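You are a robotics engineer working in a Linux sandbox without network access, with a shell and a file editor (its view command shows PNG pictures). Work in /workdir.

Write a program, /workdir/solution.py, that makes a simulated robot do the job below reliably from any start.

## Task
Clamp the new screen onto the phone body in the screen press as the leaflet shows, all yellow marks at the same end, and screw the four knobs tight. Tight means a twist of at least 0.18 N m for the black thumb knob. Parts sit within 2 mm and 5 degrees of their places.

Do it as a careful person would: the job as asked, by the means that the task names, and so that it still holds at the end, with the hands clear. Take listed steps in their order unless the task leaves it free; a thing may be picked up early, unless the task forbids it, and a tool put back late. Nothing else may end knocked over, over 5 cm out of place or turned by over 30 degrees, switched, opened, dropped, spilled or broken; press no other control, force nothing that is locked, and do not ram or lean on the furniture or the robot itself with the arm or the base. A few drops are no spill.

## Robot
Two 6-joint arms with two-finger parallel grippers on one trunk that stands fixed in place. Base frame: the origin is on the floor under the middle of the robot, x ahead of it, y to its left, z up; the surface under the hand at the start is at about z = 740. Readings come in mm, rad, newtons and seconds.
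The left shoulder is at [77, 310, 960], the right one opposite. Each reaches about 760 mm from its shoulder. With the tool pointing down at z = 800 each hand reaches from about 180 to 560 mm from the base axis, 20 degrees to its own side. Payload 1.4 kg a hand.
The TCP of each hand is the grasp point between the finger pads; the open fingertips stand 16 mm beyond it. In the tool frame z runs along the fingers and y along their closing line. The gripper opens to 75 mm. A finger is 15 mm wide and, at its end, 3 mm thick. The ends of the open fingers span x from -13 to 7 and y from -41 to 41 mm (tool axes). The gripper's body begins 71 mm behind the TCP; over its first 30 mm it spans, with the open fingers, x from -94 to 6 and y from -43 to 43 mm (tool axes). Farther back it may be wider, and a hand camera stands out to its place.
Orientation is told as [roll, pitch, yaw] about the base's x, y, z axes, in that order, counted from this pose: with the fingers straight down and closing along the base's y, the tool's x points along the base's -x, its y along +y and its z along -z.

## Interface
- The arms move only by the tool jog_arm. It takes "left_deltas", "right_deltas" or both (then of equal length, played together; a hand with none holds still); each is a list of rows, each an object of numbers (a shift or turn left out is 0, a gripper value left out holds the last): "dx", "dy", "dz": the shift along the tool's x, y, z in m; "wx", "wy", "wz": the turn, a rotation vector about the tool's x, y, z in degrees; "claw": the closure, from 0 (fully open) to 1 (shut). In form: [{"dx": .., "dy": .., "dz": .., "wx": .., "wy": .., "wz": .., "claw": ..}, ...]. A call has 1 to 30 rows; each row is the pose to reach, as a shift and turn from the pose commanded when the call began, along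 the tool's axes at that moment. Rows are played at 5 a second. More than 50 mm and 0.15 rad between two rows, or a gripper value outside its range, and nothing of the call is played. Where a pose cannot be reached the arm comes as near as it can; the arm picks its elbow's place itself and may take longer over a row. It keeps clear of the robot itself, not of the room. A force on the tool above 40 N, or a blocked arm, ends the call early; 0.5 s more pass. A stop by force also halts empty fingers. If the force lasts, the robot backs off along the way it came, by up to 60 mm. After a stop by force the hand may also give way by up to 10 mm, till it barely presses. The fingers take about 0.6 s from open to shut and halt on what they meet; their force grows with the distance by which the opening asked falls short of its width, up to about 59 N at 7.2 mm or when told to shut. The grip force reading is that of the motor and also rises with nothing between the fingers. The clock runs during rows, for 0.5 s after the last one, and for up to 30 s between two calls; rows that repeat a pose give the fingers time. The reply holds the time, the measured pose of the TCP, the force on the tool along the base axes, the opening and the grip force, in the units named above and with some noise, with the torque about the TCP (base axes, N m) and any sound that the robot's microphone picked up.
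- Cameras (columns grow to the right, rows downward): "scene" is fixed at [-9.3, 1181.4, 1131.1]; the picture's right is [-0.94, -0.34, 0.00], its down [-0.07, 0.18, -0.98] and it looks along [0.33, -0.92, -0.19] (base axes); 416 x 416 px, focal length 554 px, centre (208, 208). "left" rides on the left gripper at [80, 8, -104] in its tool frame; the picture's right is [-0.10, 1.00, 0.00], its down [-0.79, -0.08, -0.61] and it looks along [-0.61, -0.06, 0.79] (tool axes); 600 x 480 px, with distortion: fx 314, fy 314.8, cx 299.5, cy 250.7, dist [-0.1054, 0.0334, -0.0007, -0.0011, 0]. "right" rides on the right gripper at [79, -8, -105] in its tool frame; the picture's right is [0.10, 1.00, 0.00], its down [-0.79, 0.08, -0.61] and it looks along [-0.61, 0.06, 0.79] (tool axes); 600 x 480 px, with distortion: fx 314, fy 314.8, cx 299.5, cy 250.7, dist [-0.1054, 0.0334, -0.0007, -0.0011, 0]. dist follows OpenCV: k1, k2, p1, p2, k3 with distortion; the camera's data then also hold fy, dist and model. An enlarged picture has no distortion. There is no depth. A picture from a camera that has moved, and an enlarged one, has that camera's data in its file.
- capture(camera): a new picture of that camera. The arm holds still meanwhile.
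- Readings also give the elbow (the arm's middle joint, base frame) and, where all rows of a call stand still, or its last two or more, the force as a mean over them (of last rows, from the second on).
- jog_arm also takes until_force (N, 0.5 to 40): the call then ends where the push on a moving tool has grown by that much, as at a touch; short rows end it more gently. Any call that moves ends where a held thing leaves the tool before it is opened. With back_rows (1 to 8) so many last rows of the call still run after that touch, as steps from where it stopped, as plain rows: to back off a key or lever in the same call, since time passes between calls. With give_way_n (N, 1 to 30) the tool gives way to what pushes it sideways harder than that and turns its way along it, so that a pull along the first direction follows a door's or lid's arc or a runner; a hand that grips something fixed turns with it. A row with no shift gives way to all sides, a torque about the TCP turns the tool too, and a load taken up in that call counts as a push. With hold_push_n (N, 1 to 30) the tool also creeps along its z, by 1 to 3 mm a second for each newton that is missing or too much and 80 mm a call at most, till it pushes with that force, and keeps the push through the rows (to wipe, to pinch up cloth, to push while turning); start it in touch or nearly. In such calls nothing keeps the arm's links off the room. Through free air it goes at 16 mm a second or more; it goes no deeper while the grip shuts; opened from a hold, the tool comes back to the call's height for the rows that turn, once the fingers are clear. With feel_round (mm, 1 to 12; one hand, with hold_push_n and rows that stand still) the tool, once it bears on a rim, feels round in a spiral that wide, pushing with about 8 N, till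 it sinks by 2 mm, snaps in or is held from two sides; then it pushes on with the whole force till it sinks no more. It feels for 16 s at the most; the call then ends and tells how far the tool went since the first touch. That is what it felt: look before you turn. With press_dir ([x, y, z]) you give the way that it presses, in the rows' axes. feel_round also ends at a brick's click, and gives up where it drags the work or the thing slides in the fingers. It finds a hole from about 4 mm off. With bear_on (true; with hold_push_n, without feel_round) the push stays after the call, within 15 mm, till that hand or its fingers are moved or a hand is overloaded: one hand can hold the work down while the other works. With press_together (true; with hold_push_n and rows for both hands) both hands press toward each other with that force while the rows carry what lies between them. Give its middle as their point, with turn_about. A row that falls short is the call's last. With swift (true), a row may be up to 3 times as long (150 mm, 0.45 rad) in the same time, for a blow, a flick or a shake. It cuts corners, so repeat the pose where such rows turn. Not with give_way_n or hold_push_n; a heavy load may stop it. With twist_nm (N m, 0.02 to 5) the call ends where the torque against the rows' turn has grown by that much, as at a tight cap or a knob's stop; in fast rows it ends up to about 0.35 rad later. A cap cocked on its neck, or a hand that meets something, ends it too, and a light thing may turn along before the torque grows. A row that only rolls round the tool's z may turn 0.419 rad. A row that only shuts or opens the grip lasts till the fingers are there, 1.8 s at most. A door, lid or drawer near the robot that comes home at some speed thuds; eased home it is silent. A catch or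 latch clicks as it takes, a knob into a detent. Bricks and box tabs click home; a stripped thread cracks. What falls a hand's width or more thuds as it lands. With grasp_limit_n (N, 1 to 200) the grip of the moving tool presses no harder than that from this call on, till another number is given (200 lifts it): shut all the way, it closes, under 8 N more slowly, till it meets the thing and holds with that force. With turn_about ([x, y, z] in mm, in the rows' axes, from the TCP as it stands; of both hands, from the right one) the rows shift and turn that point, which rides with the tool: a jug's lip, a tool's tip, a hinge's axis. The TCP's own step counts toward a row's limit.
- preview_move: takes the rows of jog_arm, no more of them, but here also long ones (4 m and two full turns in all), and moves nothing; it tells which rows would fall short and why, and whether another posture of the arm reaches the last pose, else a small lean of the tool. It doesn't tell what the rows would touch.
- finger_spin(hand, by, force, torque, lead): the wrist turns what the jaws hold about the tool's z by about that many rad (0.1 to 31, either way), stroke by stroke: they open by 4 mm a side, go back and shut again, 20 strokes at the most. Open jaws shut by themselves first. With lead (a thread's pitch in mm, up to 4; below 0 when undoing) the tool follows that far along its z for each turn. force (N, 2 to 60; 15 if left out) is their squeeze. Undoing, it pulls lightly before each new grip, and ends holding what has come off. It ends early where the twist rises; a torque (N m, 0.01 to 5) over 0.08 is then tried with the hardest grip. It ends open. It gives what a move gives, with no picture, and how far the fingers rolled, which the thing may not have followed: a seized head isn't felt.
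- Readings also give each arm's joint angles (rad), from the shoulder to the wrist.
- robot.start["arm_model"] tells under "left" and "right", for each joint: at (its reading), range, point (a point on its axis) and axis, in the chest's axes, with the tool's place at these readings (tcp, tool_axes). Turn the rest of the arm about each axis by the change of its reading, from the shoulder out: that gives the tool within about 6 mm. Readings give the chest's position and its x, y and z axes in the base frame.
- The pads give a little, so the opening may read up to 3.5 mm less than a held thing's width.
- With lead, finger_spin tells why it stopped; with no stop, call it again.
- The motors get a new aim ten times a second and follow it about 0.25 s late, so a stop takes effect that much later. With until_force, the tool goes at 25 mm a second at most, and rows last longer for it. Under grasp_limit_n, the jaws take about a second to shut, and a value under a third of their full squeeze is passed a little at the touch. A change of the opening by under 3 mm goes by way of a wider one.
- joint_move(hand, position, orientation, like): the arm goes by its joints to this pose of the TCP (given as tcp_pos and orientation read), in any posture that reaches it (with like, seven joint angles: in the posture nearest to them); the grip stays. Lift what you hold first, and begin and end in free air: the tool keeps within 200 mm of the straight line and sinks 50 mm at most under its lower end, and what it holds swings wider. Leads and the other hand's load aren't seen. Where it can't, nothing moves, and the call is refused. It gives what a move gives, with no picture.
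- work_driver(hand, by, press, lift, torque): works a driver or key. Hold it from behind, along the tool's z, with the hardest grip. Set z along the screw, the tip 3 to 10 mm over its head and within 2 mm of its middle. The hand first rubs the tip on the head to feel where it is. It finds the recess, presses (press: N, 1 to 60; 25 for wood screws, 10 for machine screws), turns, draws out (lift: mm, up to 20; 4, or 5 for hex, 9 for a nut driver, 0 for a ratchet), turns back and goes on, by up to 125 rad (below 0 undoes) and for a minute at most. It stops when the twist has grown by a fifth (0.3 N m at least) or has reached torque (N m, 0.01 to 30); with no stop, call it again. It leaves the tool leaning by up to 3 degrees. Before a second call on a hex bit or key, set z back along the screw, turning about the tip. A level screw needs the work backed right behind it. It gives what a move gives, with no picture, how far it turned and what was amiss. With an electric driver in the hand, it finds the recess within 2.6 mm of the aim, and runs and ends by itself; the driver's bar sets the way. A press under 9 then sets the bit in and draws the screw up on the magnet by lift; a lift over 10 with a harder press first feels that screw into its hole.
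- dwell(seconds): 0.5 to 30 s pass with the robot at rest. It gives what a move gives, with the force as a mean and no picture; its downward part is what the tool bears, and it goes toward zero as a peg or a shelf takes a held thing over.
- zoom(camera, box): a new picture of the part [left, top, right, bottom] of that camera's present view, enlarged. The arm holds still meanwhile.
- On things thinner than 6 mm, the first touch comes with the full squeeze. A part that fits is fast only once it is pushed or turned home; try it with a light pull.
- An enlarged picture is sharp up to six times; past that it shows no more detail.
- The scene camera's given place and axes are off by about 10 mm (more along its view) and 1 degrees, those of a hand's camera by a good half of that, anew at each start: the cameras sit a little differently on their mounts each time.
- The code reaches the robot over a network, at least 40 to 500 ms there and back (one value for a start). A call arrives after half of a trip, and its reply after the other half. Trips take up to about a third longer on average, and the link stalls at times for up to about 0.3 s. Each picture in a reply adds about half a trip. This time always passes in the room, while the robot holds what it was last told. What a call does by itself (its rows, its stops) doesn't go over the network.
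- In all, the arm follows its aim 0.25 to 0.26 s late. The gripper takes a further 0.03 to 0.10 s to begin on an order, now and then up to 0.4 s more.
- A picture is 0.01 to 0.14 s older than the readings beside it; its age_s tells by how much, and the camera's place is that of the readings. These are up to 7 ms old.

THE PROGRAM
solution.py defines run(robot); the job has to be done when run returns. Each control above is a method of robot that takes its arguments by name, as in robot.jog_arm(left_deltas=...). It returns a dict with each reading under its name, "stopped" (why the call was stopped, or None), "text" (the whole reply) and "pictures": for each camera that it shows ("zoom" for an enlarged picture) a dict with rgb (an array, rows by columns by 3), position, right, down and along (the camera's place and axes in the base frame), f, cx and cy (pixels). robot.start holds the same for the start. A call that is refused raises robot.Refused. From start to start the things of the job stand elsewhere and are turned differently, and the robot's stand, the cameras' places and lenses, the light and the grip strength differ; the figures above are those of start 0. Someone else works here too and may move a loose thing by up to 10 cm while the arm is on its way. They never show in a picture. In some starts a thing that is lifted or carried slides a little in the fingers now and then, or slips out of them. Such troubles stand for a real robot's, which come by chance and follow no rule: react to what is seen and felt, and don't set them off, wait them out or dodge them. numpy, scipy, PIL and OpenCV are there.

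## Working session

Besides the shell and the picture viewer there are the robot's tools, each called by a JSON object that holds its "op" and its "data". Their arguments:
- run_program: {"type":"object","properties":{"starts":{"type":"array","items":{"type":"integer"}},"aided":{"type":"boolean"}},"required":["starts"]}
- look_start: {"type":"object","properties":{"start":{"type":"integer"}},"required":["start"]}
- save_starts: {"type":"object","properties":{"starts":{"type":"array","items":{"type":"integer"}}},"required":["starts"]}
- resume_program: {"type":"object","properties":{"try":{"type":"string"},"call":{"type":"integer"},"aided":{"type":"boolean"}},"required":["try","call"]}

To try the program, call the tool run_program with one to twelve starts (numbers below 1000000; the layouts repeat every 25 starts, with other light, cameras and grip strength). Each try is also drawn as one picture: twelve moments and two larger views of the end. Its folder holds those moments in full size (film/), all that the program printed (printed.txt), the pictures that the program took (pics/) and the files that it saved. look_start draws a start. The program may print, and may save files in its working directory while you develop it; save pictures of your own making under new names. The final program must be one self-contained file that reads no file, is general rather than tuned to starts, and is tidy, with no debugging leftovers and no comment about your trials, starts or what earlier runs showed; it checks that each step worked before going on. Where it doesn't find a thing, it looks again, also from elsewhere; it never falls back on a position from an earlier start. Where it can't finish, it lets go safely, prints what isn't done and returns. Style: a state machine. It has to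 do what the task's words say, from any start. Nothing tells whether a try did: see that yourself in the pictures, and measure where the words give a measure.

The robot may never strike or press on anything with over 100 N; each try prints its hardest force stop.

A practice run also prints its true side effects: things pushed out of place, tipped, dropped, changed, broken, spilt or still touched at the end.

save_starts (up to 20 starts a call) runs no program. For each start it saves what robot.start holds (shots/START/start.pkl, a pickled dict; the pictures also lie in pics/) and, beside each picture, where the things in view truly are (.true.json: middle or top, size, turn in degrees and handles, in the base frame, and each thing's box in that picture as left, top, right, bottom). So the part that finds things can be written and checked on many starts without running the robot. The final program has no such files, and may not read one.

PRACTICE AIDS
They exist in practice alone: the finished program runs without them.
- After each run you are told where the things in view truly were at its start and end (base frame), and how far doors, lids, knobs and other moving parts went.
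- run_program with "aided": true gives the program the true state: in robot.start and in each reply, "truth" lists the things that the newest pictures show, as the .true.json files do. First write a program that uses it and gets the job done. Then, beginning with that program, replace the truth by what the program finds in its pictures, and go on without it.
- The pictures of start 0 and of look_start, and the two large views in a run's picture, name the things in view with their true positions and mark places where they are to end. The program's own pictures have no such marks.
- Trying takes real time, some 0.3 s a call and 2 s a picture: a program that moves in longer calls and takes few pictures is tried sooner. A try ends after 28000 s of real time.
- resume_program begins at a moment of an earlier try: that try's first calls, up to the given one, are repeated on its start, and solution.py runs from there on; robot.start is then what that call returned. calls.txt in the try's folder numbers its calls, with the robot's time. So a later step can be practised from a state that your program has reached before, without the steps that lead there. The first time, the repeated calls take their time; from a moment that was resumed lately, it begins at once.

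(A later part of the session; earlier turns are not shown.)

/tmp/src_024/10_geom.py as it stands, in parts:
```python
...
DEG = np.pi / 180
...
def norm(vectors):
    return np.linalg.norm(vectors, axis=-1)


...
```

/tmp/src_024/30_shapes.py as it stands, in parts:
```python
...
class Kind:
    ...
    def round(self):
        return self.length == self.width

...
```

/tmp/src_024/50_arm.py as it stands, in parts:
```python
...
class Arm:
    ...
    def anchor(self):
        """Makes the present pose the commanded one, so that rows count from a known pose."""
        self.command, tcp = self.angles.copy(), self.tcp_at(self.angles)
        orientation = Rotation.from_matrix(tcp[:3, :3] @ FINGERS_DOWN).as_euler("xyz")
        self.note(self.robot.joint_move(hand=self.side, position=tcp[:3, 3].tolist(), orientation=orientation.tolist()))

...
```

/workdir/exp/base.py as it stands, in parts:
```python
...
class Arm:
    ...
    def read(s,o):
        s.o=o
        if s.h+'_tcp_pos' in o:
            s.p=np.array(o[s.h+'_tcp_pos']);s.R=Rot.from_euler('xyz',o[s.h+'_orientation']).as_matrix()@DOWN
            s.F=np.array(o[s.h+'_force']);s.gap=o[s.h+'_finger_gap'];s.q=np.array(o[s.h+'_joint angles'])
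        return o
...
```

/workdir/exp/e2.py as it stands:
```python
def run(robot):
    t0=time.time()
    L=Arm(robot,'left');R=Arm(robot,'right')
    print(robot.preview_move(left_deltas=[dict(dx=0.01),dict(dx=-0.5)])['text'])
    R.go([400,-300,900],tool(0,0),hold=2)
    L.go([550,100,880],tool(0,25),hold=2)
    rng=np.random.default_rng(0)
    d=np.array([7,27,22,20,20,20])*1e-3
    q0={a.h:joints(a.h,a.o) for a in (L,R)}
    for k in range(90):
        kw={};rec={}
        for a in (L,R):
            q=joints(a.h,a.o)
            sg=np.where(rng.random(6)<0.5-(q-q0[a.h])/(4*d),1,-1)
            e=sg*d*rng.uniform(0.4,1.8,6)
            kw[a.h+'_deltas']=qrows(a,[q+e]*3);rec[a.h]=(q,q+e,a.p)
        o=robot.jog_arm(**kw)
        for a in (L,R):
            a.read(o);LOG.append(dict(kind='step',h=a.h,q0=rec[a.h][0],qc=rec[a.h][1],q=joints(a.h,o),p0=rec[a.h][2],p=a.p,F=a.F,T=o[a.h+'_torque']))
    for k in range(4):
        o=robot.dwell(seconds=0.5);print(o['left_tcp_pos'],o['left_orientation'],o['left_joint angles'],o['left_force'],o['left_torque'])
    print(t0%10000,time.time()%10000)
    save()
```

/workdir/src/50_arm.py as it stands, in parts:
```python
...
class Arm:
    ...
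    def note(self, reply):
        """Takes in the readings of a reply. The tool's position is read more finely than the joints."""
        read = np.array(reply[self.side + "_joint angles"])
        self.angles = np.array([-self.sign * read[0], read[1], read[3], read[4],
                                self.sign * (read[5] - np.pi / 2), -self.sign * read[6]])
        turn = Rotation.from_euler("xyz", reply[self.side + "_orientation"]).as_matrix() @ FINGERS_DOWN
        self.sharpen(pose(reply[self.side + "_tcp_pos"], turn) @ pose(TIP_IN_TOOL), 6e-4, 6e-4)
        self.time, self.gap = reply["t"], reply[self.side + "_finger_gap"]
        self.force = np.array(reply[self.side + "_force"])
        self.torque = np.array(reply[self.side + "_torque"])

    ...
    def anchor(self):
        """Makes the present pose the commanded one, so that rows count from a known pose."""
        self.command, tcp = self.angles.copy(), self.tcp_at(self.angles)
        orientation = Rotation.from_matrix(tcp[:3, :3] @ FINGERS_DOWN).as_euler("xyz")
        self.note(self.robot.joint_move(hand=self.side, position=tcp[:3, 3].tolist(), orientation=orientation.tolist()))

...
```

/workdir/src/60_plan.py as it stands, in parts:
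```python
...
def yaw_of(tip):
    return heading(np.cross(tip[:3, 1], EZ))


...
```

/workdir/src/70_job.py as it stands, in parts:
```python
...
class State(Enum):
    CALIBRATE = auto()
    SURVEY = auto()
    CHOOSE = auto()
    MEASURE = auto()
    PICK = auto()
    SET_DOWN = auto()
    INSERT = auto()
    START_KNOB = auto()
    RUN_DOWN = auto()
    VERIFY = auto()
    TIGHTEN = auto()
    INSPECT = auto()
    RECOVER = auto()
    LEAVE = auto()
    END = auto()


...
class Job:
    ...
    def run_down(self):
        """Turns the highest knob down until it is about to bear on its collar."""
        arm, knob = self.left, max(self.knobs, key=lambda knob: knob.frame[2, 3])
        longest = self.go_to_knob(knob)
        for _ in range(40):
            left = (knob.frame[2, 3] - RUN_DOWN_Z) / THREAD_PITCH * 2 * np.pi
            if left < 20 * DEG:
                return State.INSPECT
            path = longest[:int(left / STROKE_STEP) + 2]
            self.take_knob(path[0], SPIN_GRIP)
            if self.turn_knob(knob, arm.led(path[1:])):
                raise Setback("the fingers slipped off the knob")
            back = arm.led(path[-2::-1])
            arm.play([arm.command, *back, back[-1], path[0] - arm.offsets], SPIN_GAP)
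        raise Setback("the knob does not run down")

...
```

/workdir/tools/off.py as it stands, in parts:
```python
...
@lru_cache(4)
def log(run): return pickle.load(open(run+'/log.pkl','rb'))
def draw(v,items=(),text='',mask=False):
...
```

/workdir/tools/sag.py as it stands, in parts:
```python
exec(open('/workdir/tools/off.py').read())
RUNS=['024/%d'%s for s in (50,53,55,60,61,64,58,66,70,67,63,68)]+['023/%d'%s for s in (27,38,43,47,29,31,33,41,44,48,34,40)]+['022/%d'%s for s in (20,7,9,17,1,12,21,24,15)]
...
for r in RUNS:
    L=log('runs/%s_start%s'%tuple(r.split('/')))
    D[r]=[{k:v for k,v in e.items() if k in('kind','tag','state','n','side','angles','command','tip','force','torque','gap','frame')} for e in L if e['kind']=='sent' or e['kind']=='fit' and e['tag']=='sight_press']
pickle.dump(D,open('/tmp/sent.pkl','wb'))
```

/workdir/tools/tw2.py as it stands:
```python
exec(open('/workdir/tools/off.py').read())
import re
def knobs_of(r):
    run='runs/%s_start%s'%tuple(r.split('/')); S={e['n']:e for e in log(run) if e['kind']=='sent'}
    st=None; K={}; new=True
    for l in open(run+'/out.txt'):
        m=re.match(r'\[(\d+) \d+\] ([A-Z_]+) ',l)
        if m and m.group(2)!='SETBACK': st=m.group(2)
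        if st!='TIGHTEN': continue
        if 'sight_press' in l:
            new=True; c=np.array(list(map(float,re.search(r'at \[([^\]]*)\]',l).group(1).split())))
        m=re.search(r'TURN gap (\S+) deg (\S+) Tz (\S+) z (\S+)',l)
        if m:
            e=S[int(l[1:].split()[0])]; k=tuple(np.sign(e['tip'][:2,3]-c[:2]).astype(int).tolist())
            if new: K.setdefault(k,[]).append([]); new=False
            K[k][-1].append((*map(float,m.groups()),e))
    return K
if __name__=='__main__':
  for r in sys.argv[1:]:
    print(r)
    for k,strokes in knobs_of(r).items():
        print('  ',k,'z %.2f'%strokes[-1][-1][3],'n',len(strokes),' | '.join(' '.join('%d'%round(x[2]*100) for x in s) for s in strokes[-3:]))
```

```bash
cd /workdir && python3 - <<'E'
exec(open('/workdir/tools/off.py').read())
f=lambda a:'%s'%' '.join('%4d'%round(x) for x in a)
allmv=[]
for run in sorted(glob.glob('runs/018_*')+glob.glob('runs/02[1-4]_*')):
    if not os.path.exists(run+'/log.pkl') or run.endswith('022_start22'): continue
    L=log(run); last=None
    F=[e for e in L if e['kind']=='sent' and e['tag']=='follow' and e['side']=='left']
    prev=0
    for e in L:
        if e['kind']!='call' or 't' not in e['o'] or 'left_joint angles' not in e['o']: continue
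        if e['name']=='joint_move' and last is not None:
            s=e['kw']['hand']; d=np.subtract(e['o'][s+'_joint angles'],last['o'][s+'_joint angles'])
            allmv.append((abs(d).max(),e['o']['t']-last['o']['t'],e['o'][s+'_joint angles'][3],norm(np.subtract(e['o'][s+'_tcp_pos'],last['o'][s+'_tcp_pos']))))
            if s=='left':
                if e['n']-prev>500:
                    b=[(x['command']-x['angles'])*1000 for x in F if x['n']<e['n']][-6:]; a=[(x['command']-x['angles'])*1000 for x in F if x['n']>e['n']][:6]
                    if a: print(run[5:],e['n'],'before',f(np.mean(b,0)),'after',f(np.mean(a,0)),len(a))
                prev=e['n']
        last=e
A=np.array(allmv); print(len(A)); print('max joint change',np.percentile(A[:,0],[50,90,100]),'secs',np.percentile(A[:,1],[50,90,100]),'elbow',np.percentile(A[:,2],[0,10,50]),'mm',np.percentile(A[:,3],[50,90,100]))
E
```

```text
018_start0 1342 before   -3   -9   14  -10    5   -9 after   -3   -2   -4    1    5   -7 6
018_start10 1123 before    1   -5    1   -3    6   -7 after    0   -1   -4   -1    7   -8 6
018_start11 708 before   -1    4  -14    3    1   -1 after   -1    1   -4    7    0   -1 6
018_start14 1047 before   -7    0  -12    8    8   -9 after   -2    3   -8    3    5   -8 6
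018_start3 1332 before   -9  -11   12   -2    9  -10 after    0   -1   -6    1    2   -2 6
018_start5 1163 before   -3  -11    7    1    7   -9 after   -1   -1   -4    2    5   -5 6
021_start11 1065 before   -2   -8    8   -9    2   -5 after    0   -3   -3   -1    3   -3 6
021_start2 1131 before    2    8  -24    8    3   -4 after    0   -2   -4    0    4   -5 6
022_start15 954 before    0   16  -31   10    2   -2 after    0   -3   -1   -1    7   -5 6
023_start31 1248 before    0   -1   -4   -2    2   -2 after    1    4   -5    0    1    0 4
023_start40 1191 before   -5   -1    1   -1   10   -7 after    1   -2   -5    0    0    0 6
472
max joint change [0.   0.01 0.02] secs [0.9 1.1 2.4] elbow [0.53 1.13 1.55] mm [0.59 2.63 5.17]
```

```bash
cd /workdir
cat > tools/depth.py <<'E'
# true depth of each knob (from its true yaw and the steps of its rounded height) against the twist reading
exec(open('/workdir/tools/off.py').read())
RUNS=['023/%d'%s for s in (27,38,43,47,29,31,44,48,34,40)]+['022/%d'%s for s in (20,7,9,17,1,12,21,24,15)]
out={}
for r in RUNS:
    run='runs/%s_start%s'%tuple(r.split('/')); L=log(run); calls={e['n']:e for e in L if e['kind']=='call'}
    zest={int(l[1:].split()[0]):float(l.split(' z ')[1].split()[0]) for l in open(run+'/out.txt') if ' TURN ' in l}
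    K={}
    for e in L:
        if e['kind']=='fit' and e['tag']=='sight_press': c=e['frame'][:3,3]
        if e['kind']=='sent' and e['tag'] in('turn_knob','take_knob'):
            T=[t for t in calls[e['n']]['o'].get('truth',[]) if 'knob' in t['name']]
            if not T: continue
            t=min(T,key=lambda t:norm(np.subtract(t['centre'],e['tip'][:3,3])))
            if norm(np.subtract(t['centre'],e['tip'][:3,3]))>35: continue
            k=tuple(np.sign(e['tip'][:2,3]-c[:2]).astype(int).tolist())
            K.setdefault(k,[]).append((e['n'],t['centre'][2],t['yaw'],e['torque'][2],zest.get(e['n'],np.nan),e['state']=='TIGHTEN',e['tag']=='turn_knob',yaw_of(e['tip'])/DEG,e['gap']))
    for k,rows in K.items():
        A=np.array(rows,float); d=(-np.diff(A[:,2])+60)%360-60; turned=np.r_[0,np.cumsum(d)]/360
        lo,hi=(A[:,1]-0.5+turned).max(),(A[:,1]+0.5+turned).min()
        out[r,k]=np.c_[A,(lo+hi)/2-turned,np.full(len(A),hi-lo)]
pickle.dump(out,open('/tmp/depth.pkl','wb'))
E
python3 tools/depth.py; python3 - <<'E'
import pickle,numpy as np
D=pickle.load(open('/tmp/depth.pkl','rb'))
for (r,k),A in D.items():
    B=A[(A[:,5]>0)&(A[:,6]>0)][-7:]
    print(r,k,'n%d'%B[-1,0],'+-%.2f'%(B[0,10]/2),'est-true %.2f'%(B[0,4]-(B[0,9]-767.5)),' '.join('%.2f:%d'%(b[9]-800,round(b[3]*100)) for b in B))
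E
```

```text
023/27 (1, 1) n1302 +-0.01 est-true -0.04 8.98:23 8.94:16 8.90:20 8.85:28 8.81:33 8.76:34 8.76:38
023/27 (1, -1) n1356 +-0.00 est-true -0.00 9.07:12 9.03:17 8.98:25 8.94:28 8.90:39 8.86:45 8.81:48
023/27 (-1, 1) n1275 +-0.01 est-true 0.02 9.11:22 9.06:24 9.02:20 8.98:28 8.93:33 8.89:38 8.84:40
023/27 (-1, -1) n1288 +-0.01 est-true -0.05 9.20:27 9.16:27 9.12:27 9.08:28 9.03:29 8.99:35 8.95:69
023/38 (1, 1) n1135 +-0.01 est-true -0.03 8.94:25 8.90:23 8.86:27 8.81:35 8.79:47 8.79:97 8.79:41
023/38 (1, -1) n1188 +-0.02 est-true 0.03 9.04:13 8.99:21 8.95:24 8.91:32 8.87:40 8.82:44 8.78:51
023/38 (-1, 1) n1110 +-0.01 est-true -0.02 9.11:24 9.07:18 9.02:19 8.98:28 8.94:28 8.89:31 8.85:36
023/38 (-1, -1) n1121 +-0.01 est-true 0.01 9.18:23 9.14:25 9.09:24 9.05:30 9.01:34 8.97:37 8.93:41
023/43 (1, 1) n1270 +-0.01 est-true 0.01 8.98:26 8.94:28 8.90:20 8.86:20 8.82:30 8.80:79 8.80:106
023/43 (1, -1) n1329 +-0.02 est-true 0.03 9.08:22 9.04:21 9.00:25 8.95:30 8.91:39 8.88:48 8.83:47
023/43 (-1, 1) n1244 +-0.01 est-true -0.03 9.03:19 8.98:22 8.94:22 8.90:31 8.85:34 8.81:41 8.76:38
023/43 (-1, -1) n1256 +-0.01 est-true -0.06 9.25:20 9.21:22 9.17:25 9.13:28 9.08:30 9.04:38 9.00:34
023/47 (1, 1) n1090 +-0.02 est-true 0.03 9.04:27 9.00:27 8.95:28 8.91:33 8.87:22 8.82:32 8.79:91
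023/47 (1, -1) n1121 +-0.02 est-true 0.05 9.04:17 8.99:22 8.94:22 8.90:36 8.87:39 8.84:47 8.79:55
023/47 (-1, -1) n1065 +-0.01 est-true -0.01 9.16:22 9.11:23 9.07:27 9.03:32 8.98:34 8.94:35 8.90:40
023/47 (-1, 1) n1081 +-0.00 est-true -0.05 9.06:18 9.01:18 8.97:22 8.93:33 8.88:35 8.84:42 8.79:47
023/29 (1, 1) n1149 +-0.00 est-true -0.01 9.00:30 8.96:28 8.92:17 8.88:24 8.83:27 8.79:72 8.79:51
023/29 (1, -1) n1205 +-0.01 est-true 0.01 9.09:15 9.04:17 9.00:20 8.96:29 8.92:32 8.87:40 8.83:47
023/29 (-1, -1) n1122 +-0.01 est-true 0.00 9.16:21 9.11:23 9.07:27 9.03:33 8.98:32 8.94:38 8.91:58
023/29 (-1, 1) n1137 +-0.01 est-true -0.02 9.07:19 9.02:27 8.98:25 8.94:30 8.89:37 8.85:46 8.80:47
023/31 (1, 1) n1204 +-0.01 est-true 0.01 9.03:22 8.98:25 8.94:23 8.90:33 8.86:37 8.82:44 8.77:48
023/31 (1, -1) n1257 +-0.00 est-true 0.03 8.96:25 8.92:24 8.88:94 8.88:77 8.88:41 8.88:5 8.88:102
023/31 (-1, -1) n1157 +-0.01 est-true -0.01 9.16:19 9.12:21 9.08:26 9.04:29 8.99:33 8.95:34 8.91:37
023/31 (-1, 1) n1168 +-0.00 est-true 0.02 9.21:20 9.16:22 9.12:26 9.07:28 9.03:34 8.99:37 8.95:36
023/44 (1, 1) n1177 +-0.01 est-true 0.00 9.04:21 8.99:21 8.95:26 8.91:28 8.87:42 8.83:44 8.78:49
023/44 (1, -1) n1199 +-0.02 est-true 0.02 9.03:18 8.99:24 8.95:27 8.91:35 8.87:39 8.82:42 8.78:49
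023/44 (-1, -1) n1128 +-0.01 est-true -0.05 9.21:19 9.17:20 9.13:23 9.09:30 9.04:33 9.00:34 8.96:39
023/44 (-1, 1) n1139 +-0.01 est-true 0.01 9.18:22 9.13:24 9.09:26 9.05:28 9.01:34 8.96:36 8.92:36
023/48 (1, -1) n1265 +-0.00 est-true -0.01 9.14:19 9.10:13 9.06:22 9.01:29 8.97:31 8.93:41 8.89:46
023/48 (1, 1) n1224 +-0.01 est-true 0.01 9.11:16 9.07:23 9.03:31 8.98:29 8.94:32 8.90:20 8.86:28
023/48 (-1, 1) n1194 +-0.01 est-true -0.04 9.07:14 9.02:19 8.98:26 8.93:28 8.89:31 8.85:38 8.80:38
023/48 (-1, -1) n1205 +-0.01 est-true -0.05 9.22:23 9.18:21 9.14:29 9.10:27 9.05:34 9.01:37 8.97:65
023/34 (1, 1) n1215 +-0.01 est-true -0.03 9.02:16 8.98:21 8.93:20 8.89:31 8.85:36 8.80:42 8.76:43
023/34 (1, -1) n1258 +-0.00 est-true 0.02 9.07:14 9.02:20 8.98:27 8.94:34 8.90:63 8.90:65 8.90:65
023/34 (-1, 1) n1168 +-0.01 est-true -0.01 9.16:20 9.11:20 9.07:24 9.03:29 8.99:30 8.94:34 8.90:38
023/34 (-1, -1) n1180 +-0.01 est-true -0.07 9.27:22 9.22:19 9.18:18 9.14:28 9.10:32 9.05:32 9.01:36
023/40 (1, 1) n1116 +-0.01 est-true -0.06 9.01:26 8.96:15 8.92:21 8.88:29 8.83:29 8.80:69 8.80:98
023/40 (1, -1) n1173 +-0.02 est-true 0.02 9.04:17 9.00:22 8.96:22 8.91:33 8.88:38 8.83:41 8.79:52
023/40 (-1, 1) n1209 +-0.01 est-true -0.06 8.92:33 8.87:39 8.83:41 8.78:41 8.74:54 8.74:68 8.74:64
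023/40 (-1, -1) n1103 +-0.01 est-true -0.00 9.19:24 9.15:23 9.10:24 9.07:34 9.02:32 8.98:37 8.93:40
022/20 (1, 1) n1342 +-0.00 est-true -0.01 9.04:19 9.00:25 8.95:27 8.91:30 8.87:34 8.83:42 8.78:54
022/20 (1, -1) n1352 +-0.01 est-true 0.01 9.12:16 9.08:19 9.04:21 8.99:29 8.95:37 8.92:29 8.87:38
022/20 (-1, 1) n1225 +-0.01 est-true -0.05 9.16:17 9.12:23 9.07:23 9.03:28 8.99:31 8.94:32 8.90:37
022/20 (-1, -1) n1240 +-0.01 est-true -0.02 9.25:23 9.21:23 9.16:24 9.12:29 9.08:31 9.03:33 9.00:84
022/7 (1, 1) n1317 +-0.01 est-true 0.01 8.98:18 8.94:17 8.90:27 8.86:30 8.82:39 8.77:46 8.73:51
022/7 (1, -1) n1368 +-0.01 est-true 0.02 9.04:19 9.00:20 8.95:24 8.92:83 8.92:72 8.92:95 8.92:78
022/7 (-1, 1) n1265 +-0.01 est-true 0.02 9.14:20 9.09:21 9.05:24 9.01:29 8.97:31 8.92:33 8.88:39
022/7 (-1, -1) n1280 +-0.02 est-true 0.00 9.25:20 9.21:23 9.16:25 9.12:29 9.07:34 9.03:34 9.00:62
022/9 (1, 1) n1286 +-0.00 est-true -0.01 8.96:13 8.91:21 8.88:27 8.83:35 8.79:41 8.75:52 8.71:54
022/9 (1, -1) n1331 +-0.01 est-true -0.01 9.05:21 9.01:26 8.96:21 8.92:36 8.88:38 8.85:48 8.85:85
022/9 (-1, 1) n1227 +-0.01 est-true 0.03 9.11:20 9.06:20 9.03:24 8.99:29 8.95:30 8.90:35 8.86:38
022/9 (-1, -1) n1241 +-0.01 est-true -0.07 9.26:13 9.22:25 9.17:23 9.14:29 9.09:32 9.05:32 9.01:32
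022/17 (1, 1) n1247 +-0.01 est-true 0.02 9.03:18 8.99:18 8.94:24 8.90:29 8.86:36 8.82:37 8.78:47
022/17 (1, -1) n1302 +-0.02 est-true 0.02 9.05:16 9.01:17 8.96:23 8.92:28 8.88:35 8.84:44 8.84:90
022/17 (-1, -1) n1206 +-0.01 est-true -0.01 9.18:19 9.14:26 9.10:27 9.06:36 9.01:36 8.97:38 8.93:43
022/17 (-1, 1) n1165 +-0.01 est-true 0.04 9.15:23 9.11:23 9.06:21 9.02:29 8.98:33 8.94:37 8.89:34
022/1 (1, 1) n1142 +-0.01 est-true -0.03 8.94:14 8.90:21 8.85:22 8.81:29 8.80:46 8.80:82 8.80:65
022/1 (1, -1) n1202 +-0.01 est-true 0.01 9.09:18 9.04:19 9.00:21 8.96:30 8.92:41 8.88:45 8.83:49
022/1 (-1, 1) n1115 +-0.01 est-true -0.00 9.03:19 8.99:26 8.94:27 8.90:32 8.86:40 8.81:41 8.77:45
022/1 (-1, -1) n1128 +-0.01 est-true 0.01 9.20:23 9.16:22 9.11:21 9.07:30 9.03:33 8.99:36 8.94:42
022/12 (1, 1) n1103 +-0.01 est-true 0.01 8.94:28 8.90:19 8.85:18 8.81:26 8.80:84 8.80:58 8.80:88
022/12 (1, -1) n1155 +-0.02 est-true 0.03 9.08:16 9.04:22 8.99:24 8.95:35 8.91:39 8.87:46 8.83:45
022/12 (-1, 1) n1074 +-0.01 est-true -0.03 9.04:18 9.00:18 8.96:25 8.91:29 8.87:36 8.82:42 8.78:42
022/12 (-1, -1) n1088 +-0.01 est-true -0.04 9.15:17 9.12:27 9.07:25 9.03:33 8.98:32 8.95:73 8.95:57
022/21 (1, 1) n1234 +-0.01 est-true 0.00 8.99:15 8.95:20 8.90:24 8.86:30 8.82:34 8.78:46 8.73:47
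022/21 (1, -1) n1274 +-0.00 est-true -0.00 9.10:15 9.06:16 9.01:23 8.97:30 8.93:30 8.93:98 8.93:73
022/21 (-1, 1) n1185 +-0.01 est-true 0.00 9.16:17 9.11:22 9.07:19 9.03:29 8.98:32 8.94:32 8.90:37
022/21 (-1, -1) n1199 +-0.01 est-true -0.04 9.25:19 9.21:22 9.16:25 9.12:31 9.07:32 9.03:65 9.03:69
022/24 (1, 1) n1192 +-0.01 est-true 0.00 9.01:24 8.97:25 8.92:27 8.88:37 8.85:41 8.80:49 8.76:54
022/24 (1, -1) n1218 +-0.00 est-true -0.00 9.05:17 9.01:23 8.96:22 8.93:28 8.88:34 8.84:43 8.79:44
022/24 (-1, -1) n1139 +-0.02 est-true -0.17 9.21:17 9.17:23 9.12:22 9.08:28 9.04:32 8.99:30 8.95:30
022/24 (-1, 1) n1151 +-0.01 est-true -0.01 9.20:22 9.16:21 9.11:22 9.07:28 9.03:32 8.99:36 8.94:36
022/15 (1, 1) n1178 +-0.01 est-true -0.01 8.96:26 8.91:26 8.87:33 8.83:25 8.78:30 8.76:91 8.76:82
022/15 (1, -1) n1251 +-0.02 est-true 0.01 9.13:15 9.09:18 9.05:26 9.00:28 8.96:40 8.92:41 8.88:43
022/15 (-1, 1) n1198 +-0.01 est-true -0.08 8.98:18 8.93:19 8.89:26 8.85:31 8.80:32 8.76:37 8.72:39
022/15 (-1, -1) n1208 +-0.01 est-true 0.03 9.25:23 9.20:26 9.16:30 9.11:26 9.07:30 9.03:34 8.99:78
```

```bash
cd /workdir && python3 - <<'E'
__name__='x'
exec(open('/workdir/tools/tw2.py').read())
np.set_printoptions(precision=1)
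def show(r,k,idx):
    K=knobs_of(r)
    for i in idx:
        print(r,k,i)
        for gap,deg,tz,z,e in K[k][i]:
            print('   ',e['n'],'gap',gap,'deg',deg,'z',z,'yaw %.0f lean %.0f'%(yaw_of(e['tip'])/DEG,np.arcsin(-e['tip'][2,0])/DEG),'tip',e['tip'][:3,3],'F',e['force'],'T',(e['torque']*100).round(),'lag',((e['command']-e['angles'])*1000).round())
show('024/67',(1,-1),[-3,-2,-1]); show('022/7',(1,-1),[-2,-1]); show('022/17',(1,-1),[-2,-1])
E
python3 - <<'E'
import pickle,numpy as np
D=pickle.load(open('/tmp/depth.pkl','rb'))
# at each first hard stop: the depths of all four knobs
for (r,k),A in D.items():
    B=A[(A[:,5]>0)&(A[:,6]>0)]
    hit=[i for i in range(1,len(B)) if B[i,3]>0.57 or B[i-1,9]-B[i,9]<0.02 and B[i,3]>0.3]
    i=hit[0] if hit else len(B)-1; n=B[i,0]
    z=lambda kk:D[r,kk][D[r,kk][:,0]<=n][-1,9]-800
    if k[0]==1: print(r,k,'STOP' if hit else 'free','own %.2f partner %.2f side %.2f diag %.2f'%(z(k),z((k[0],-k[1])),z((-k[0],k[1])),z((-k[0],-k[1]))),'yaw',int(B[i,7]),'knobyaw',int(B[i,2]), 'Tz',B[i-1,3],B[i,3])
E
```

```text
024/67 (1, -1) -3
    1369 gap 24.8 deg 15.0 z 41.73 yaw -18 lean 37 tip [583.8  -4.3 805.8] F [ 7.1 -6.3  0. ] T [ 21. -24.  16.] lag [  3. -26.   5.   3. -35.   6.]
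    1370 gap 24.8 deg 16.0 z 41.68 yaw -34 lean 37 tip [583.6  -5.9 805.7] F [ 4.4 -3.2 -1.7] T [  0. -24.  11.] lag [  3. -21.  -5.  14. -31.  12.]
    1371 gap 24.8 deg 16.0 z 41.64 yaw -50 lean 36 tip [582.9  -7.2 804.5] F [-8.1  3.   0.1] T [18. 11. 18.] lag [  3.  27. -33.  41. -27.  14.]
024/67 (1, -1) -2
    1380 gap 24.6 deg 14.0 z 41.6 yaw -17 lean 36 tip [583.7  -5.3 807.5] F [ 7.3 -4.1  1.2] T [-28.   0.  16.] lag [ -3. -20.   5.  -4. -13.  37.]
    1381 gap 24.6 deg 16.0 z 41.55 yaw -33 lean 37 tip [583.5  -6.4 807.7] F [ 7.  -3.4 -0.6] T [-7. 23. 19.] lag [ -2. -15.  -6.  10. -15.  33.]
    1382 gap 24.6 deg 14.0 z 41.51 yaw -47 lean 36 tip [582.7  -7.1 806.6] F [-8.9  3.1  0.6] T [  5. -10.  74.] lag [  2.  33. -33.  38. -36.  68.]
024/67 (1, -1) -1
    1391 gap 23.9 deg 13.0 z 41.48 yaw -16 lean 36 tip [581.3  -3.8 803.2] F [ 8.1 -4.6  0. ] T [ 7. 10. 48.] lag [  2. -15. -21.  13. -34.  47.]
    1392 gap 24.4 deg 14.0 z 41.44 yaw -30 lean 37 tip [583.6  -6.  803.3] F [ 5.9 -4.5 -4.3] T [14. 12. 80.] lag [  3. -25.  -4.  14. -47.  75.]
    1393 gap 24.6 deg 16.0 z 41.39 yaw -47 lean 37 tip [584.   -8.2 802.3] F [-7.4  1.5 -0.9] T [ 0.  3. 74.] lag [  4.  31. -50.  67. -43.  74.]
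022/7 (1, -1) -2
    1352 gap 23.7 deg 14.0 z 41.61 yaw -5 lean 36 tip [583.7  36.9 813.2] F [ 5.4 -2.6  1. ] T [-40.  -4.  21.] lag [ -4. -13.  10. -13. -14.  41.]
    1353 gap 23.7 deg 16.0 z 41.56 yaw -22 lean 37 tip [583.6  35.5 813.3] F [ 5.  -2.8  0.4] T [-19.  13.  19.] lag [ -4. -11.   4.  -4. -11.  35.]
    1354 gap 23.7 deg 16.0 z 41.52 yaw -37 lean 37 tip [583.   34.2 812.6] F [-8.6  4.1  3.4] T [-16.   6.  20.] lag [ -3.  37. -23.  24. -13.  39.]
    1355 gap 23.7 deg 16.0 z 41.48 yaw -53 lean 37 tip [582.4  33.5 812.3] F [-7.9  2.4  2.8] T [-6. 25. 24.] lag [ -2.  36. -21.  24. -16.  46.]
022/7 (1, -1) -1
    1365 gap 24.3 deg 12.0 z 41.44 yaw -3 lean 37 tip [583.8  37.7 809.1] F [ 6.7 -6.1  1.4] T [27. 21. 83.] lag [ -2. -18.   2.  -4. -31.  69.]
    1366 gap 23.7 deg 16.0 z 41.4 yaw -19 lean 37 tip [587.   35.5 809.2] F [ 5.4 -4.5  1.5] T [ 0.  4. 72.] lag [ -1. -25.  12.   7. -39.  71.]
    1367 gap 23.7 deg 15.0 z 41.36 yaw -34 lean 37 tip [585.8  33.7 808.5] F [-8.1  0.8 -0.4] T [ 2. -3. 95.] lag [  2.  28. -25.  45. -46.  90.]
    1368 gap 22.4 deg 17.0 z 41.31 yaw -52 lean 37 tip [586.5  29.1 809. ] F [-6.3  0.4 -0.3] T [ -1. -12.  78.] lag [  6.  28. -28.  63. -34.  74.]
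022/17 (1, -1) -2
    1286 gap 24.5 deg 15.0 z 41.57 yaw -10 lean 35 tip [578.6  -4.4 798.4] F [ 7.5 -3.8 -2. ] T [-27.  -9.  16.] lag [ -2. -57.  47. -42. -10.  29.]
    1287 gap 24.5 deg 16.0 z 41.52 yaw -25 lean 35 tip [579.3  -4.2 798.1] F [ 8.3 -4.7 -0.9] T [-11.  -8.  17.] lag [ -2. -59.  50. -42. -17.  29.]
    1288 gap 24.5 deg 16.0 z 41.48 yaw -41 lean 35 tip [579.2  -4.8 797.2] F [-7.5  4.5 -1.7] T [-7. -2. 23.] lag [ -0.  -5.   9.  -0. -24.  26.]
    1289 gap 24.5 deg 15.0 z 41.44 yaw -56 lean 35 tip [579.7  -4.9 797.2] F [-7.2  2.4 -2.2] T [16. 31. 28.] lag [  1.  -1.   1.  13. -39.  43.]
022/17 (1, -1) -1
    1300 gap 24.1 deg 14.0 z 41.4 yaw -9 lean 35 tip [578.8  -3.6 798. ] F [ 6.8 -5.1 -0.7] T [-15.  -4.  35.] lag [ -1. -52.  35. -31. -22.  44.]
    1301 gap 24.1 deg 16.0 z 41.35 yaw -24 lean 35 tip [579.   -4.2 797.9] F [ 7.8 -5.3 -1.5] T [-1. 13. 44.] lag [ -0. -55.  39. -32. -28.  46.]
    1302 gap 24.5 deg 13.0 z 41.32 yaw -38 lean 35 tip [579.   -4.4 797. ] F [-8.3  2.8 -1.8] T [ 7.  3. 90.] lag [  2.  -1.  -1.   9. -52.  88.]
023/27 (1, 1) STOP own 8.76 partner 9.64 side 8.84 diag 8.95 yaw -48 knobyaw 73 Tz 0.34 0.38
023/27 (1, -1) free own 8.81 partner 8.76 side 8.95 diag 8.84 yaw -33 knobyaw 164 Tz 0.45 0.48
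023/38 (1, 1) STOP own 8.79 partner 9.60 side 8.85 diag 8.93 yaw -46 knobyaw -21 Tz 0.47 0.97
023/38 (1, -1) free own 8.78 partner 8.79 side 8.93 diag 8.85 yaw -33 knobyaw -42 Tz 0.44 0.51
023/43 (1, 1) STOP own 8.80 partner 9.61 side 8.76 diag 9.00 yaw -17 knobyaw -63 Tz 0.3 0.79
023/43 (1, -1) free own 8.83 partner 8.80 side 9.00 diag 8.76 yaw -19 knobyaw -53 Tz 0.48 0.47
023/47 (1, 1) STOP own 8.79 partner 9.34 side 8.79 diag 8.90 yaw 6 knobyaw -171 Tz 0.32 0.91
023/47 (1, -1) free own 8.79 partner 8.79 side 8.90 diag 8.79 yaw -21 knobyaw 171 Tz 0.47 0.55
023/29 (1, 1) STOP own 8.79 partner 9.65 side 8.80 diag 8.91 yaw -15 knobyaw -155 Tz 0.27 0.72
023/29 (1, -1) free own 8.83 partner 8.79 side 8.91 diag 8.80 yaw -34 knobyaw -128 Tz 0.4 0.47
023/31 (1, 1) free own 8.77 partner 9.44 side 8.95 diag 8.91 yaw -9 knobyaw -36 Tz 0.44 0.48
023/31 (1, -1) STOP own 8.88 partner 8.77 side 8.91 diag 8.95 yaw 0 knobyaw -7 Tz 0.24 0.94
023/44 (1, 1) free own 8.78 partner 9.16 side 8.92 diag 8.96 yaw -9 knobyaw -93 Tz 0.44 0.49
023/44 (1, -1) free own 8.78 partner 8.78 side 8.96 diag 8.92 yaw -43 knobyaw -170 Tz 0.42 0.49
023/48 (1, -1) free own 8.89 partner 8.86 side 8.97 diag 8.80 yaw -19 knobyaw -121 Tz 0.41 0.46
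023/48 (1, 1) free own 8.86 partner 9.49 side 8.80 diag 8.97 yaw 12 knobyaw 45 Tz 0.2 0.28
023/34 (1, 1) free own 8.76 partner 9.46 side 8.90 diag 9.01 yaw -28 knobyaw 137 Tz 0.42 0.43
023/34 (1, -1) STOP own 8.90 partner 8.76 side 9.01 diag 8.90 yaw -4 knobyaw -58 Tz 0.34 0.63
023/40 (1, 1) STOP own 8.80 partner 9.60 side 8.83 diag 8.93 yaw -34 knobyaw -55 Tz 0.29 0.69
023/40 (1, -1) free own 8.79 partner 8.80 side 8.93 diag 8.83 yaw -35 knobyaw -89 Tz 0.41 0.52
022/20 (1, 1) free own 8.78 partner 8.95 side 8.90 diag 9.00 yaw -37 knobyaw 178 Tz 0.42 0.54
022/20 (1, -1) free own 8.87 partner 8.78 side 9.00 diag 8.90 yaw -13 knobyaw -98 Tz 0.29 0.38
022/7 (1, 1) free own 8.73 partner 9.48 side 8.88 diag 9.00 yaw -27 knobyaw 152 Tz 0.46 0.51
022/7 (1, -1) STOP own 8.92 partner 8.73 side 9.00 diag 8.88 yaw -3 knobyaw 81 Tz 0.24 0.83
022/9 (1, 1) free own 8.71 partner 9.40 side 8.86 diag 9.01 yaw -43 knobyaw 123 Tz 0.52 0.54
022/9 (1, -1) STOP own 8.85 partner 8.71 side 9.01 diag 8.86 yaw -43 knobyaw -54 Tz 0.48 0.85
022/17 (1, 1) free own 8.78 partner 9.40 side 8.89 diag 8.93 yaw -39 knobyaw 29 Tz 0.37 0.47
022/17 (1, -1) STOP own 8.84 partner 8.78 side 8.93 diag 8.89 yaw -37 knobyaw 132 Tz 0.44 0.9
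022/1 (1, 1) STOP own 8.80 partner 9.65 side 8.77 diag 8.94 yaw -35 knobyaw -22 Tz 0.29 0.46
022/1 (1, -1) free own 8.83 partner 8.80 side 8.94 diag 8.77 yaw -36 knobyaw -151 Tz 0.45 0.49
022/12 (1, 1) STOP own 8.80 partner 9.60 side 8.78 diag 8.95 yaw -16 knobyaw -153 Tz 0.26 0.84
022/12 (1, -1) free own 8.83 partner 8.80 side 8.95 diag 8.78 yaw -19 knobyaw -145 Tz 0.46 0.45
022/21 (1, 1) free own 8.73 partner 9.49 side 8.90 diag 9.03 yaw -26 knobyaw 154 Tz 0.46 0.47
022/21 (1, -1) STOP own 8.93 partner 8.73 side 9.03 diag 8.90 yaw -16 knobyaw 95 Tz 0.3 0.98
022/24 (1, 1) free own 8.76 partner 9.18 side 8.94 diag 8.95 yaw -26 knobyaw 126 Tz 0.49 0.54
022/24 (1, -1) free own 8.79 partner 8.76 side 8.95 diag 8.94 yaw -43 knobyaw 61 Tz 0.43 0.44
022/15 (1, 1) STOP own 8.76 partner 9.61 side 8.80 diag 9.07 yaw 0 knobyaw -65 Tz 0.3 0.91
022/15 (1, -1) free own 8.88 partner 8.76 side 8.99 diag 8.72 yaw -3 knobyaw -4 Tz 0.41 0.43
```

```bash
cd /workdir && python3 - <<'E'
import pickle,numpy as np
D=pickle.load(open('/tmp/depth.pkl','rb'))
name={(1,1):'A',(1,-1):'B',(-1,1):'C',(-1,-1):'D'}
runs=list(dict.fromkeys(r for r,k in D))
for r in runs:
    ev=[]
    for k in name:
        A=D[r,k]; B=A[A[:,5]>0]; starts=[i for i in range(len(B)) if B[i,6]==0]+[len(B)]
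        for a,b in zip(starts,starts[1:]):
            stop=any(B[i,3]>0.57 or i>a+1 and B[i-1,9]-B[i,9]<0.015 for i in range(a+1,b))
            ev.append((B[a,0],'%s%.2f%s'%(name[k],B[b-1,9]-800,'!' if stop else ''),B[b-1,9]-800))
    print(r,' '.join(t for n,t,z in sorted(ev) if z<9.95))
E
```

```text
023/27 A9.91 C9.78 D9.87 A9.60 C9.42 D9.51 A9.29 B9.81 C9.06 D9.16 A8.98 B9.64 C8.84 D8.95! A8.76! B9.46 B9.29 B9.11 B8.94 B8.81
023/38 A9.91 C9.83 D9.80 A9.60 C9.47 D9.44 A9.29 B9.78 C9.11 D9.09 A8.98 B9.60 C8.85 D8.93 A8.79! B9.43 B9.25 B9.08 B8.91 B8.78
023/43 A9.86 C9.82 D9.87 A9.55 C9.47 D9.52 A9.25 B9.78 C9.11 D9.17 A8.94 B9.61 C8.76 D9.00 A8.80! B9.43 B9.26 B9.08 B8.91 B8.83
023/47 A9.83 D9.82 C9.86 A9.52 B9.78 D9.47 C9.50 A9.21 B9.56 D9.11 C9.14 A8.91 B9.34 D8.90 C8.79 A8.79! B9.12 B8.90 B8.79
023/29 A9.88 D9.82 C9.82 A9.57 D9.47 C9.47 A9.26 B9.82 D9.11 C9.11 A8.96 B9.65 D8.91! C8.80 A8.79! B9.47 B9.30 B9.13 B8.96 B8.83
023/31 D9.82 C9.78 A9.69 D9.47 C9.43 A9.42 B9.79 D9.12 C9.07 A9.16 B9.62 D8.91 C8.95 A8.90 B9.44 A8.77 B9.26 B9.09 B8.92 B8.88! B8.88!
023/44 D9.87 C9.80 A9.69 B9.82 D9.51 C9.44 A9.42 B9.60 D9.17 C9.09 A9.16 B9.38 D8.96 C8.92 A8.91 B9.16 A8.78 B8.95 B8.78
023/48 A9.86 C9.87 D9.89 A9.56 C9.51 D9.53 B9.84 A9.24 C9.15 D9.18 B9.66 A8.94 C8.80 D8.97! B9.49 A8.86 B9.31 B9.14 B8.97 B8.89
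023/34 C9.82 D9.89 A9.73 C9.47 D9.53 A9.47 B9.82 C9.11 D9.18 A9.20 B9.63 C8.90 D9.01 A8.93 B9.46 A8.76 B9.28 B9.11 B8.94 B8.90!
023/40 A9.93 C9.85 D9.82 A9.62 C9.49 D9.46 A9.31 B9.78 C9.13 D9.10 A9.01 B9.60 C8.83 D8.93 A8.80! B9.43 B9.26 B9.08 B8.91 B8.79 C8.74!
022/20 C9.87 D9.91 C9.51 D9.60 A9.83 B9.82 C9.16 D9.29 A9.65 B9.65 C8.90 D9.00! A9.48 B9.47 A9.30 B9.30 A9.13 B9.12 A8.95 B8.95 A8.78 B8.87
022/7 C9.80 D9.87 A9.69 C9.45 D9.56 A9.42 B9.83 C9.09 D9.25 A9.16 B9.65 C8.88 D9.00! A8.90 B9.48 A8.73 B9.30 B9.13 B8.95 B8.92!
022/9 C9.78 D9.89 A9.72 C9.42 D9.53 A9.45 B9.84 C9.06 D9.17 A9.18 B9.62 C8.86 D9.01 A8.91 B9.40 A8.71 B9.18 B8.96 B8.85!
022/17 C9.78 A9.83 D9.71 C9.42 A9.60 B9.83 D9.44 C9.06 A9.38 B9.66 D9.18 C8.89 A9.16 B9.53 D8.93 A8.94 B9.40 A8.78 B9.27 B9.09 B8.92 B8.84!
022/1 A9.91 C9.82 D9.82 A9.60 C9.47 D9.46 A9.29 B9.82 C9.11 D9.11 A8.98 B9.65 C8.77 D8.94 A8.80! B9.48 B9.30 B9.13 B8.96 B8.83
022/12 A9.87 C9.84 D9.87 A9.56 C9.49 D9.51 A9.25 B9.78 C9.13 D9.15 A8.94 B9.60 C8.78 D8.95! A8.80! B9.43 B9.25 B9.08 B8.91 B8.83
022/21 C9.82 D9.91 A9.69 C9.47 D9.60 A9.43 B9.84 C9.11 D9.29 A9.17 B9.66 C8.90 D9.03! A8.90 B9.49 A8.73 B9.32 B9.14 B8.97 B8.93!
022/24 C9.82 A9.72 B9.84 D9.65 C9.47 A9.45 B9.62 D9.30 C9.11 A9.18 B9.40 D8.95 C8.94 A8.92 B9.18 A8.76 B8.96 B8.79
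022/15 A9.94 A9.90 A9.79 C9.87 A9.49 C9.51 D9.78 A9.17 B9.78 C9.15 D9.42 A8.87 B9.61 C8.80 D9.07 A8.76! B9.44 C8.72 D8.99! B9.26 B9.09 B8.92 B8.88
```

```bash
cd /workdir && python3 - <<'E'
import pickle,numpy as np
D=pickle.load(open('/tmp/depth.pkl','rb'))
edges=np.arange(10.3,8.65,-0.1)
print('%-26s'%'z',' '.join('%4.2f'%(z-0.05) for z in edges[:-1]))
def row(label,keys):
    B=np.vstack([D[k][(D[k][:,5]>0)&(D[k][:,6]>0)] for k in keys]); ok=np.r_[True,abs(np.diff(B[:,9]))>0.03]&(B[:,3]<0.57); B=B[ok]; z=B[:,9]-800
    print('%-26s'%label,' '.join('%4.0f'%(100*B[(z<=a)&(z>b),3].mean()) if ((z<=a)&(z>b)).any() else '   -' for a,b in zip(edges,edges[1:])))
R=lambda s:['023/'+x if int(x)>25 else '022/'+x for x in s.split()]
row('B stop 8.88-8.93',[(r,(1,-1)) for r in R('31 34 7 21')])
row('B stop 8.84',[(r,(1,-1)) for r in R('9 17')])
row('B free (lagging)',[(r,(1,-1)) for r in R('27 38 43 29 40 1 12')])
row('B free (level)',[(r,(1,-1)) for r in R('44 20 24')])
row('A stop 8.76-8.80',[(r,(1,1)) for r in R('27 38 43 29 40 1 12 15')])
row('A free, B 9.4-9.5',[(r,(1,1)) for r in R('31 34 7 21 9 17')])
row('A free (level)',[(r,(1,1)) for r in R('44 20 24')])
row('D stop 8.95-9.03',[(r,(-1,-1)) for r in R('27 48 20 7 12 21 15')])
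row('D free',[(r,(-1,-1)) for r in R('38 47 31 40 1 17')])
row('C',[(r,(-1,1)) for r in R('27 48 20 7 12 21 15 38 47 31 40 1 17')])
E
```

```text
z                          10.25 10.15 10.05 9.95 9.85 9.75 9.65 9.55 9.45 9.35 9.25 9.15 9.05 8.95 8.85 8.75
B stop 8.88-8.93              8    9    9    9    9    9    9   11   12   16   15   17   18   27    -    -
B stop 8.84                  10    8   12    8   12    7    8   13   13   15   20   16   18   27   41    -
B free (lagging)              7    9    8   10    9    9   10   11   11   12   12   14   17   29   44   52
B free (level)                9    9    9    6   10    8    9   10    9    8   11   14   19   29   39   46
A stop 8.76-8.80              9    8    8    8    8    8    9    9   11   13   13   15   22   23   26   32
A free, B 9.4-9.5             9    9    9    8    7    9    9    8   11    7   10   10   13   21   35   47
A free (level)                8    7    8    8    9    9    8    9   11    8   10   12   17   26   41   52
D stop 8.95-9.03              7    7    8    9    8    9   11   13   15   18   21   25   32   34    -    -
D free                        8    8    8    8    8    8   10   10   13   16   20   23   31   37   40    -
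C                             8    7    8    8    7    8    9   10   10   11   15   19   21   29   37   42
```

```bash
cd /workdir
python3 - <<'E'
exec(open('/workdir/tools/off.py').read())
name={(1,1):'A',(1,-1):'B',(-1,1):'C',(-1,-1):'D'}
for r in ('021/2','021/11','018/0','018/3','018/5','018/10','018/14'):
    run='runs/%s_start%s'%tuple(r.split('/')); L=log(run); calls={e['n']:e for e in L if e['kind']=='call'}
    K={}
    for e in L:
        if e['kind']=='fit' and e['tag']=='sight_press': c=e['frame'][:3,3]
        if e['kind']=='sent' and e['state'] in('RUN_DOWN','TIGHTEN') and e['gap']<30:
            T=[t for t in calls[e['n']]['o'].get('truth',[]) if 'knob' in t['name']]
            if not T: continue
            t=min(T,key=lambda t:norm(np.subtract(t['centre'],e['tip'][:3,3])))
            if norm(np.subtract(t['centre'],e['tip'][:3,3]))>35: continue
            k=tuple(np.sign(e['tip'][:2,3]-c[:2]).astype(int).tolist())
            K.setdefault(k,[]).append((e['n'],t['centre'][2],t['yaw'],e['torque'][2],e['state']=='TIGHTEN'))
    ev=[]
    for k,rows in K.items():
        A=np.array(rows,float); d=(-np.diff(A[:,2])+60)%360-60; turned=np.r_[0,np.cumsum(d)]/360
        lo,hi=(A[:,1]-0.5+turned).max(),(A[:,1]+0.5+turned).min(); z=(lo+hi)/2-turned-800
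        ev+=[(A[i,0],'%s%.2f:%d'%(name[k],z[i],100*A[i,3])) for i in range(1,len(A)) if z[i]<9.8 and (z[i-1]-z[i]>0.008 or A[i,3]>0.45)]
        ev.append((0,'%s+-%.2f'%(name[k],(hi-lo)/2)))
    print(r,' '.join(t for n,t in sorted(ev)))
E
```

```text
021/2 A+-0.06 B+-0.04 C+-0.00 D+-0.06 C9.75:7 A9.56:10 D9.43:13 C9.37:12 A9.23:14 B9.57:8 D9.06:24 C9.00:33 A8.90:30 B9.32:12 D8.87:1 C8.86:4 A8.81:5 B9.08:19 B8.85:32 A8.81:52 B8.77:43 A8.81:60 A8.80:62
021/11 A+-0.00 B+-0.01 C+-0.02 D+-0.05 C9.73:9 A9.63:10 B9.75:6 D9.42:11 C9.35:15 A9.35:9 B9.51:8 D9.06:27 C8.98:32 A9.06:18 B9.27:13 C8.88:7 A8.78:41 B9.03:17 D9.04:2 B8.79:54 D8.86:5 B8.71:54 B8.71:59
018/0 A+-0.05 B+-0.00 C+-0.06 D+-0.06 B9.74:9 A9.59:9 B9.50:11 D9.58:9 C9.59:12 A9.34:16 B9.26:18 D9.33:13 C9.34:16 A9.12:26 B9.08:24 D9.09:25 C9.10:23 A8.98:39 B8.93:28 D8.98:28 C8.98:25 A8.92:27 B8.88:32 D8.87:2 C8.87:2 A8.88:-2 D8.84:39 C8.82:-2
018/3 A+-0.02 B+-0.00 C+-0.06 D+-0.00 A9.79:10 A9.56:13 B9.70:12 C9.59:9 D9.62:13 A9.32:16 B9.50:12 C9.35:13 D9.39:13 A9.09:23 B9.32:13 C9.11:19 D9.16:21 A8.90:22 B9.13:19 C8.87:33 D8.99:24 A8.85:30 B8.99:28 C8.85:24 D8.91:31 B8.87:31 C8.80:37 D8.89:23 B8.85:31 C8.80:28 B8.84:28
018/5 A+-0.06 B+-0.01 C+-0.06 D+-0.06 B9.78:10 A9.59:12 B9.54:16 D9.60:11 C9.59:12 A9.35:16 B9.31:15 D9.35:16 C9.35:13 A9.11:24 B9.09:31 D9.11:21 C9.11:27 A8.96:35 B8.93:17 D8.99:26 C8.98:17 A8.89:32 B8.87:32 D8.88:28 C8.84:38 A8.86:43 D8.84:33 C8.82:0 D8.81:-1 C8.81:-3
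018/10 A+-0.02 B+-0.02 C+-0.06 D+-0.06 A9.76:11 B9.76:10 A9.52:9 B9.52:13 C9.58:10 D9.58:11 A9.28:17 B9.32:21 C9.33:11 D9.34:16 A9.04:26 B9.15:27 C9.09:18 D9.10:28 A8.89:37 B8.98:31 C8.90:28 D8.97:31 A8.85:24 B8.88:28 C8.81:6 D8.83:39 C8.76:30 D8.82:2 D8.80:-1 D8.79:0
018/14 A+-0.00 B+-0.01 C+-0.05 D+-0.06 A9.74:8 B9.76:11 A9.50:17 B9.51:13 D9.59:9 C9.58:9 A9.26:17 B9.28:16 D9.35:10 C9.34:17 A9.06:28 B9.06:31 D9.11:21 C9.10:28 A8.84:33 B8.91:28 D8.88:42 C8.89:36 C8.79:-1 D8.86:4 D8.82:-2 C8.78:-1 D8.80:10
```

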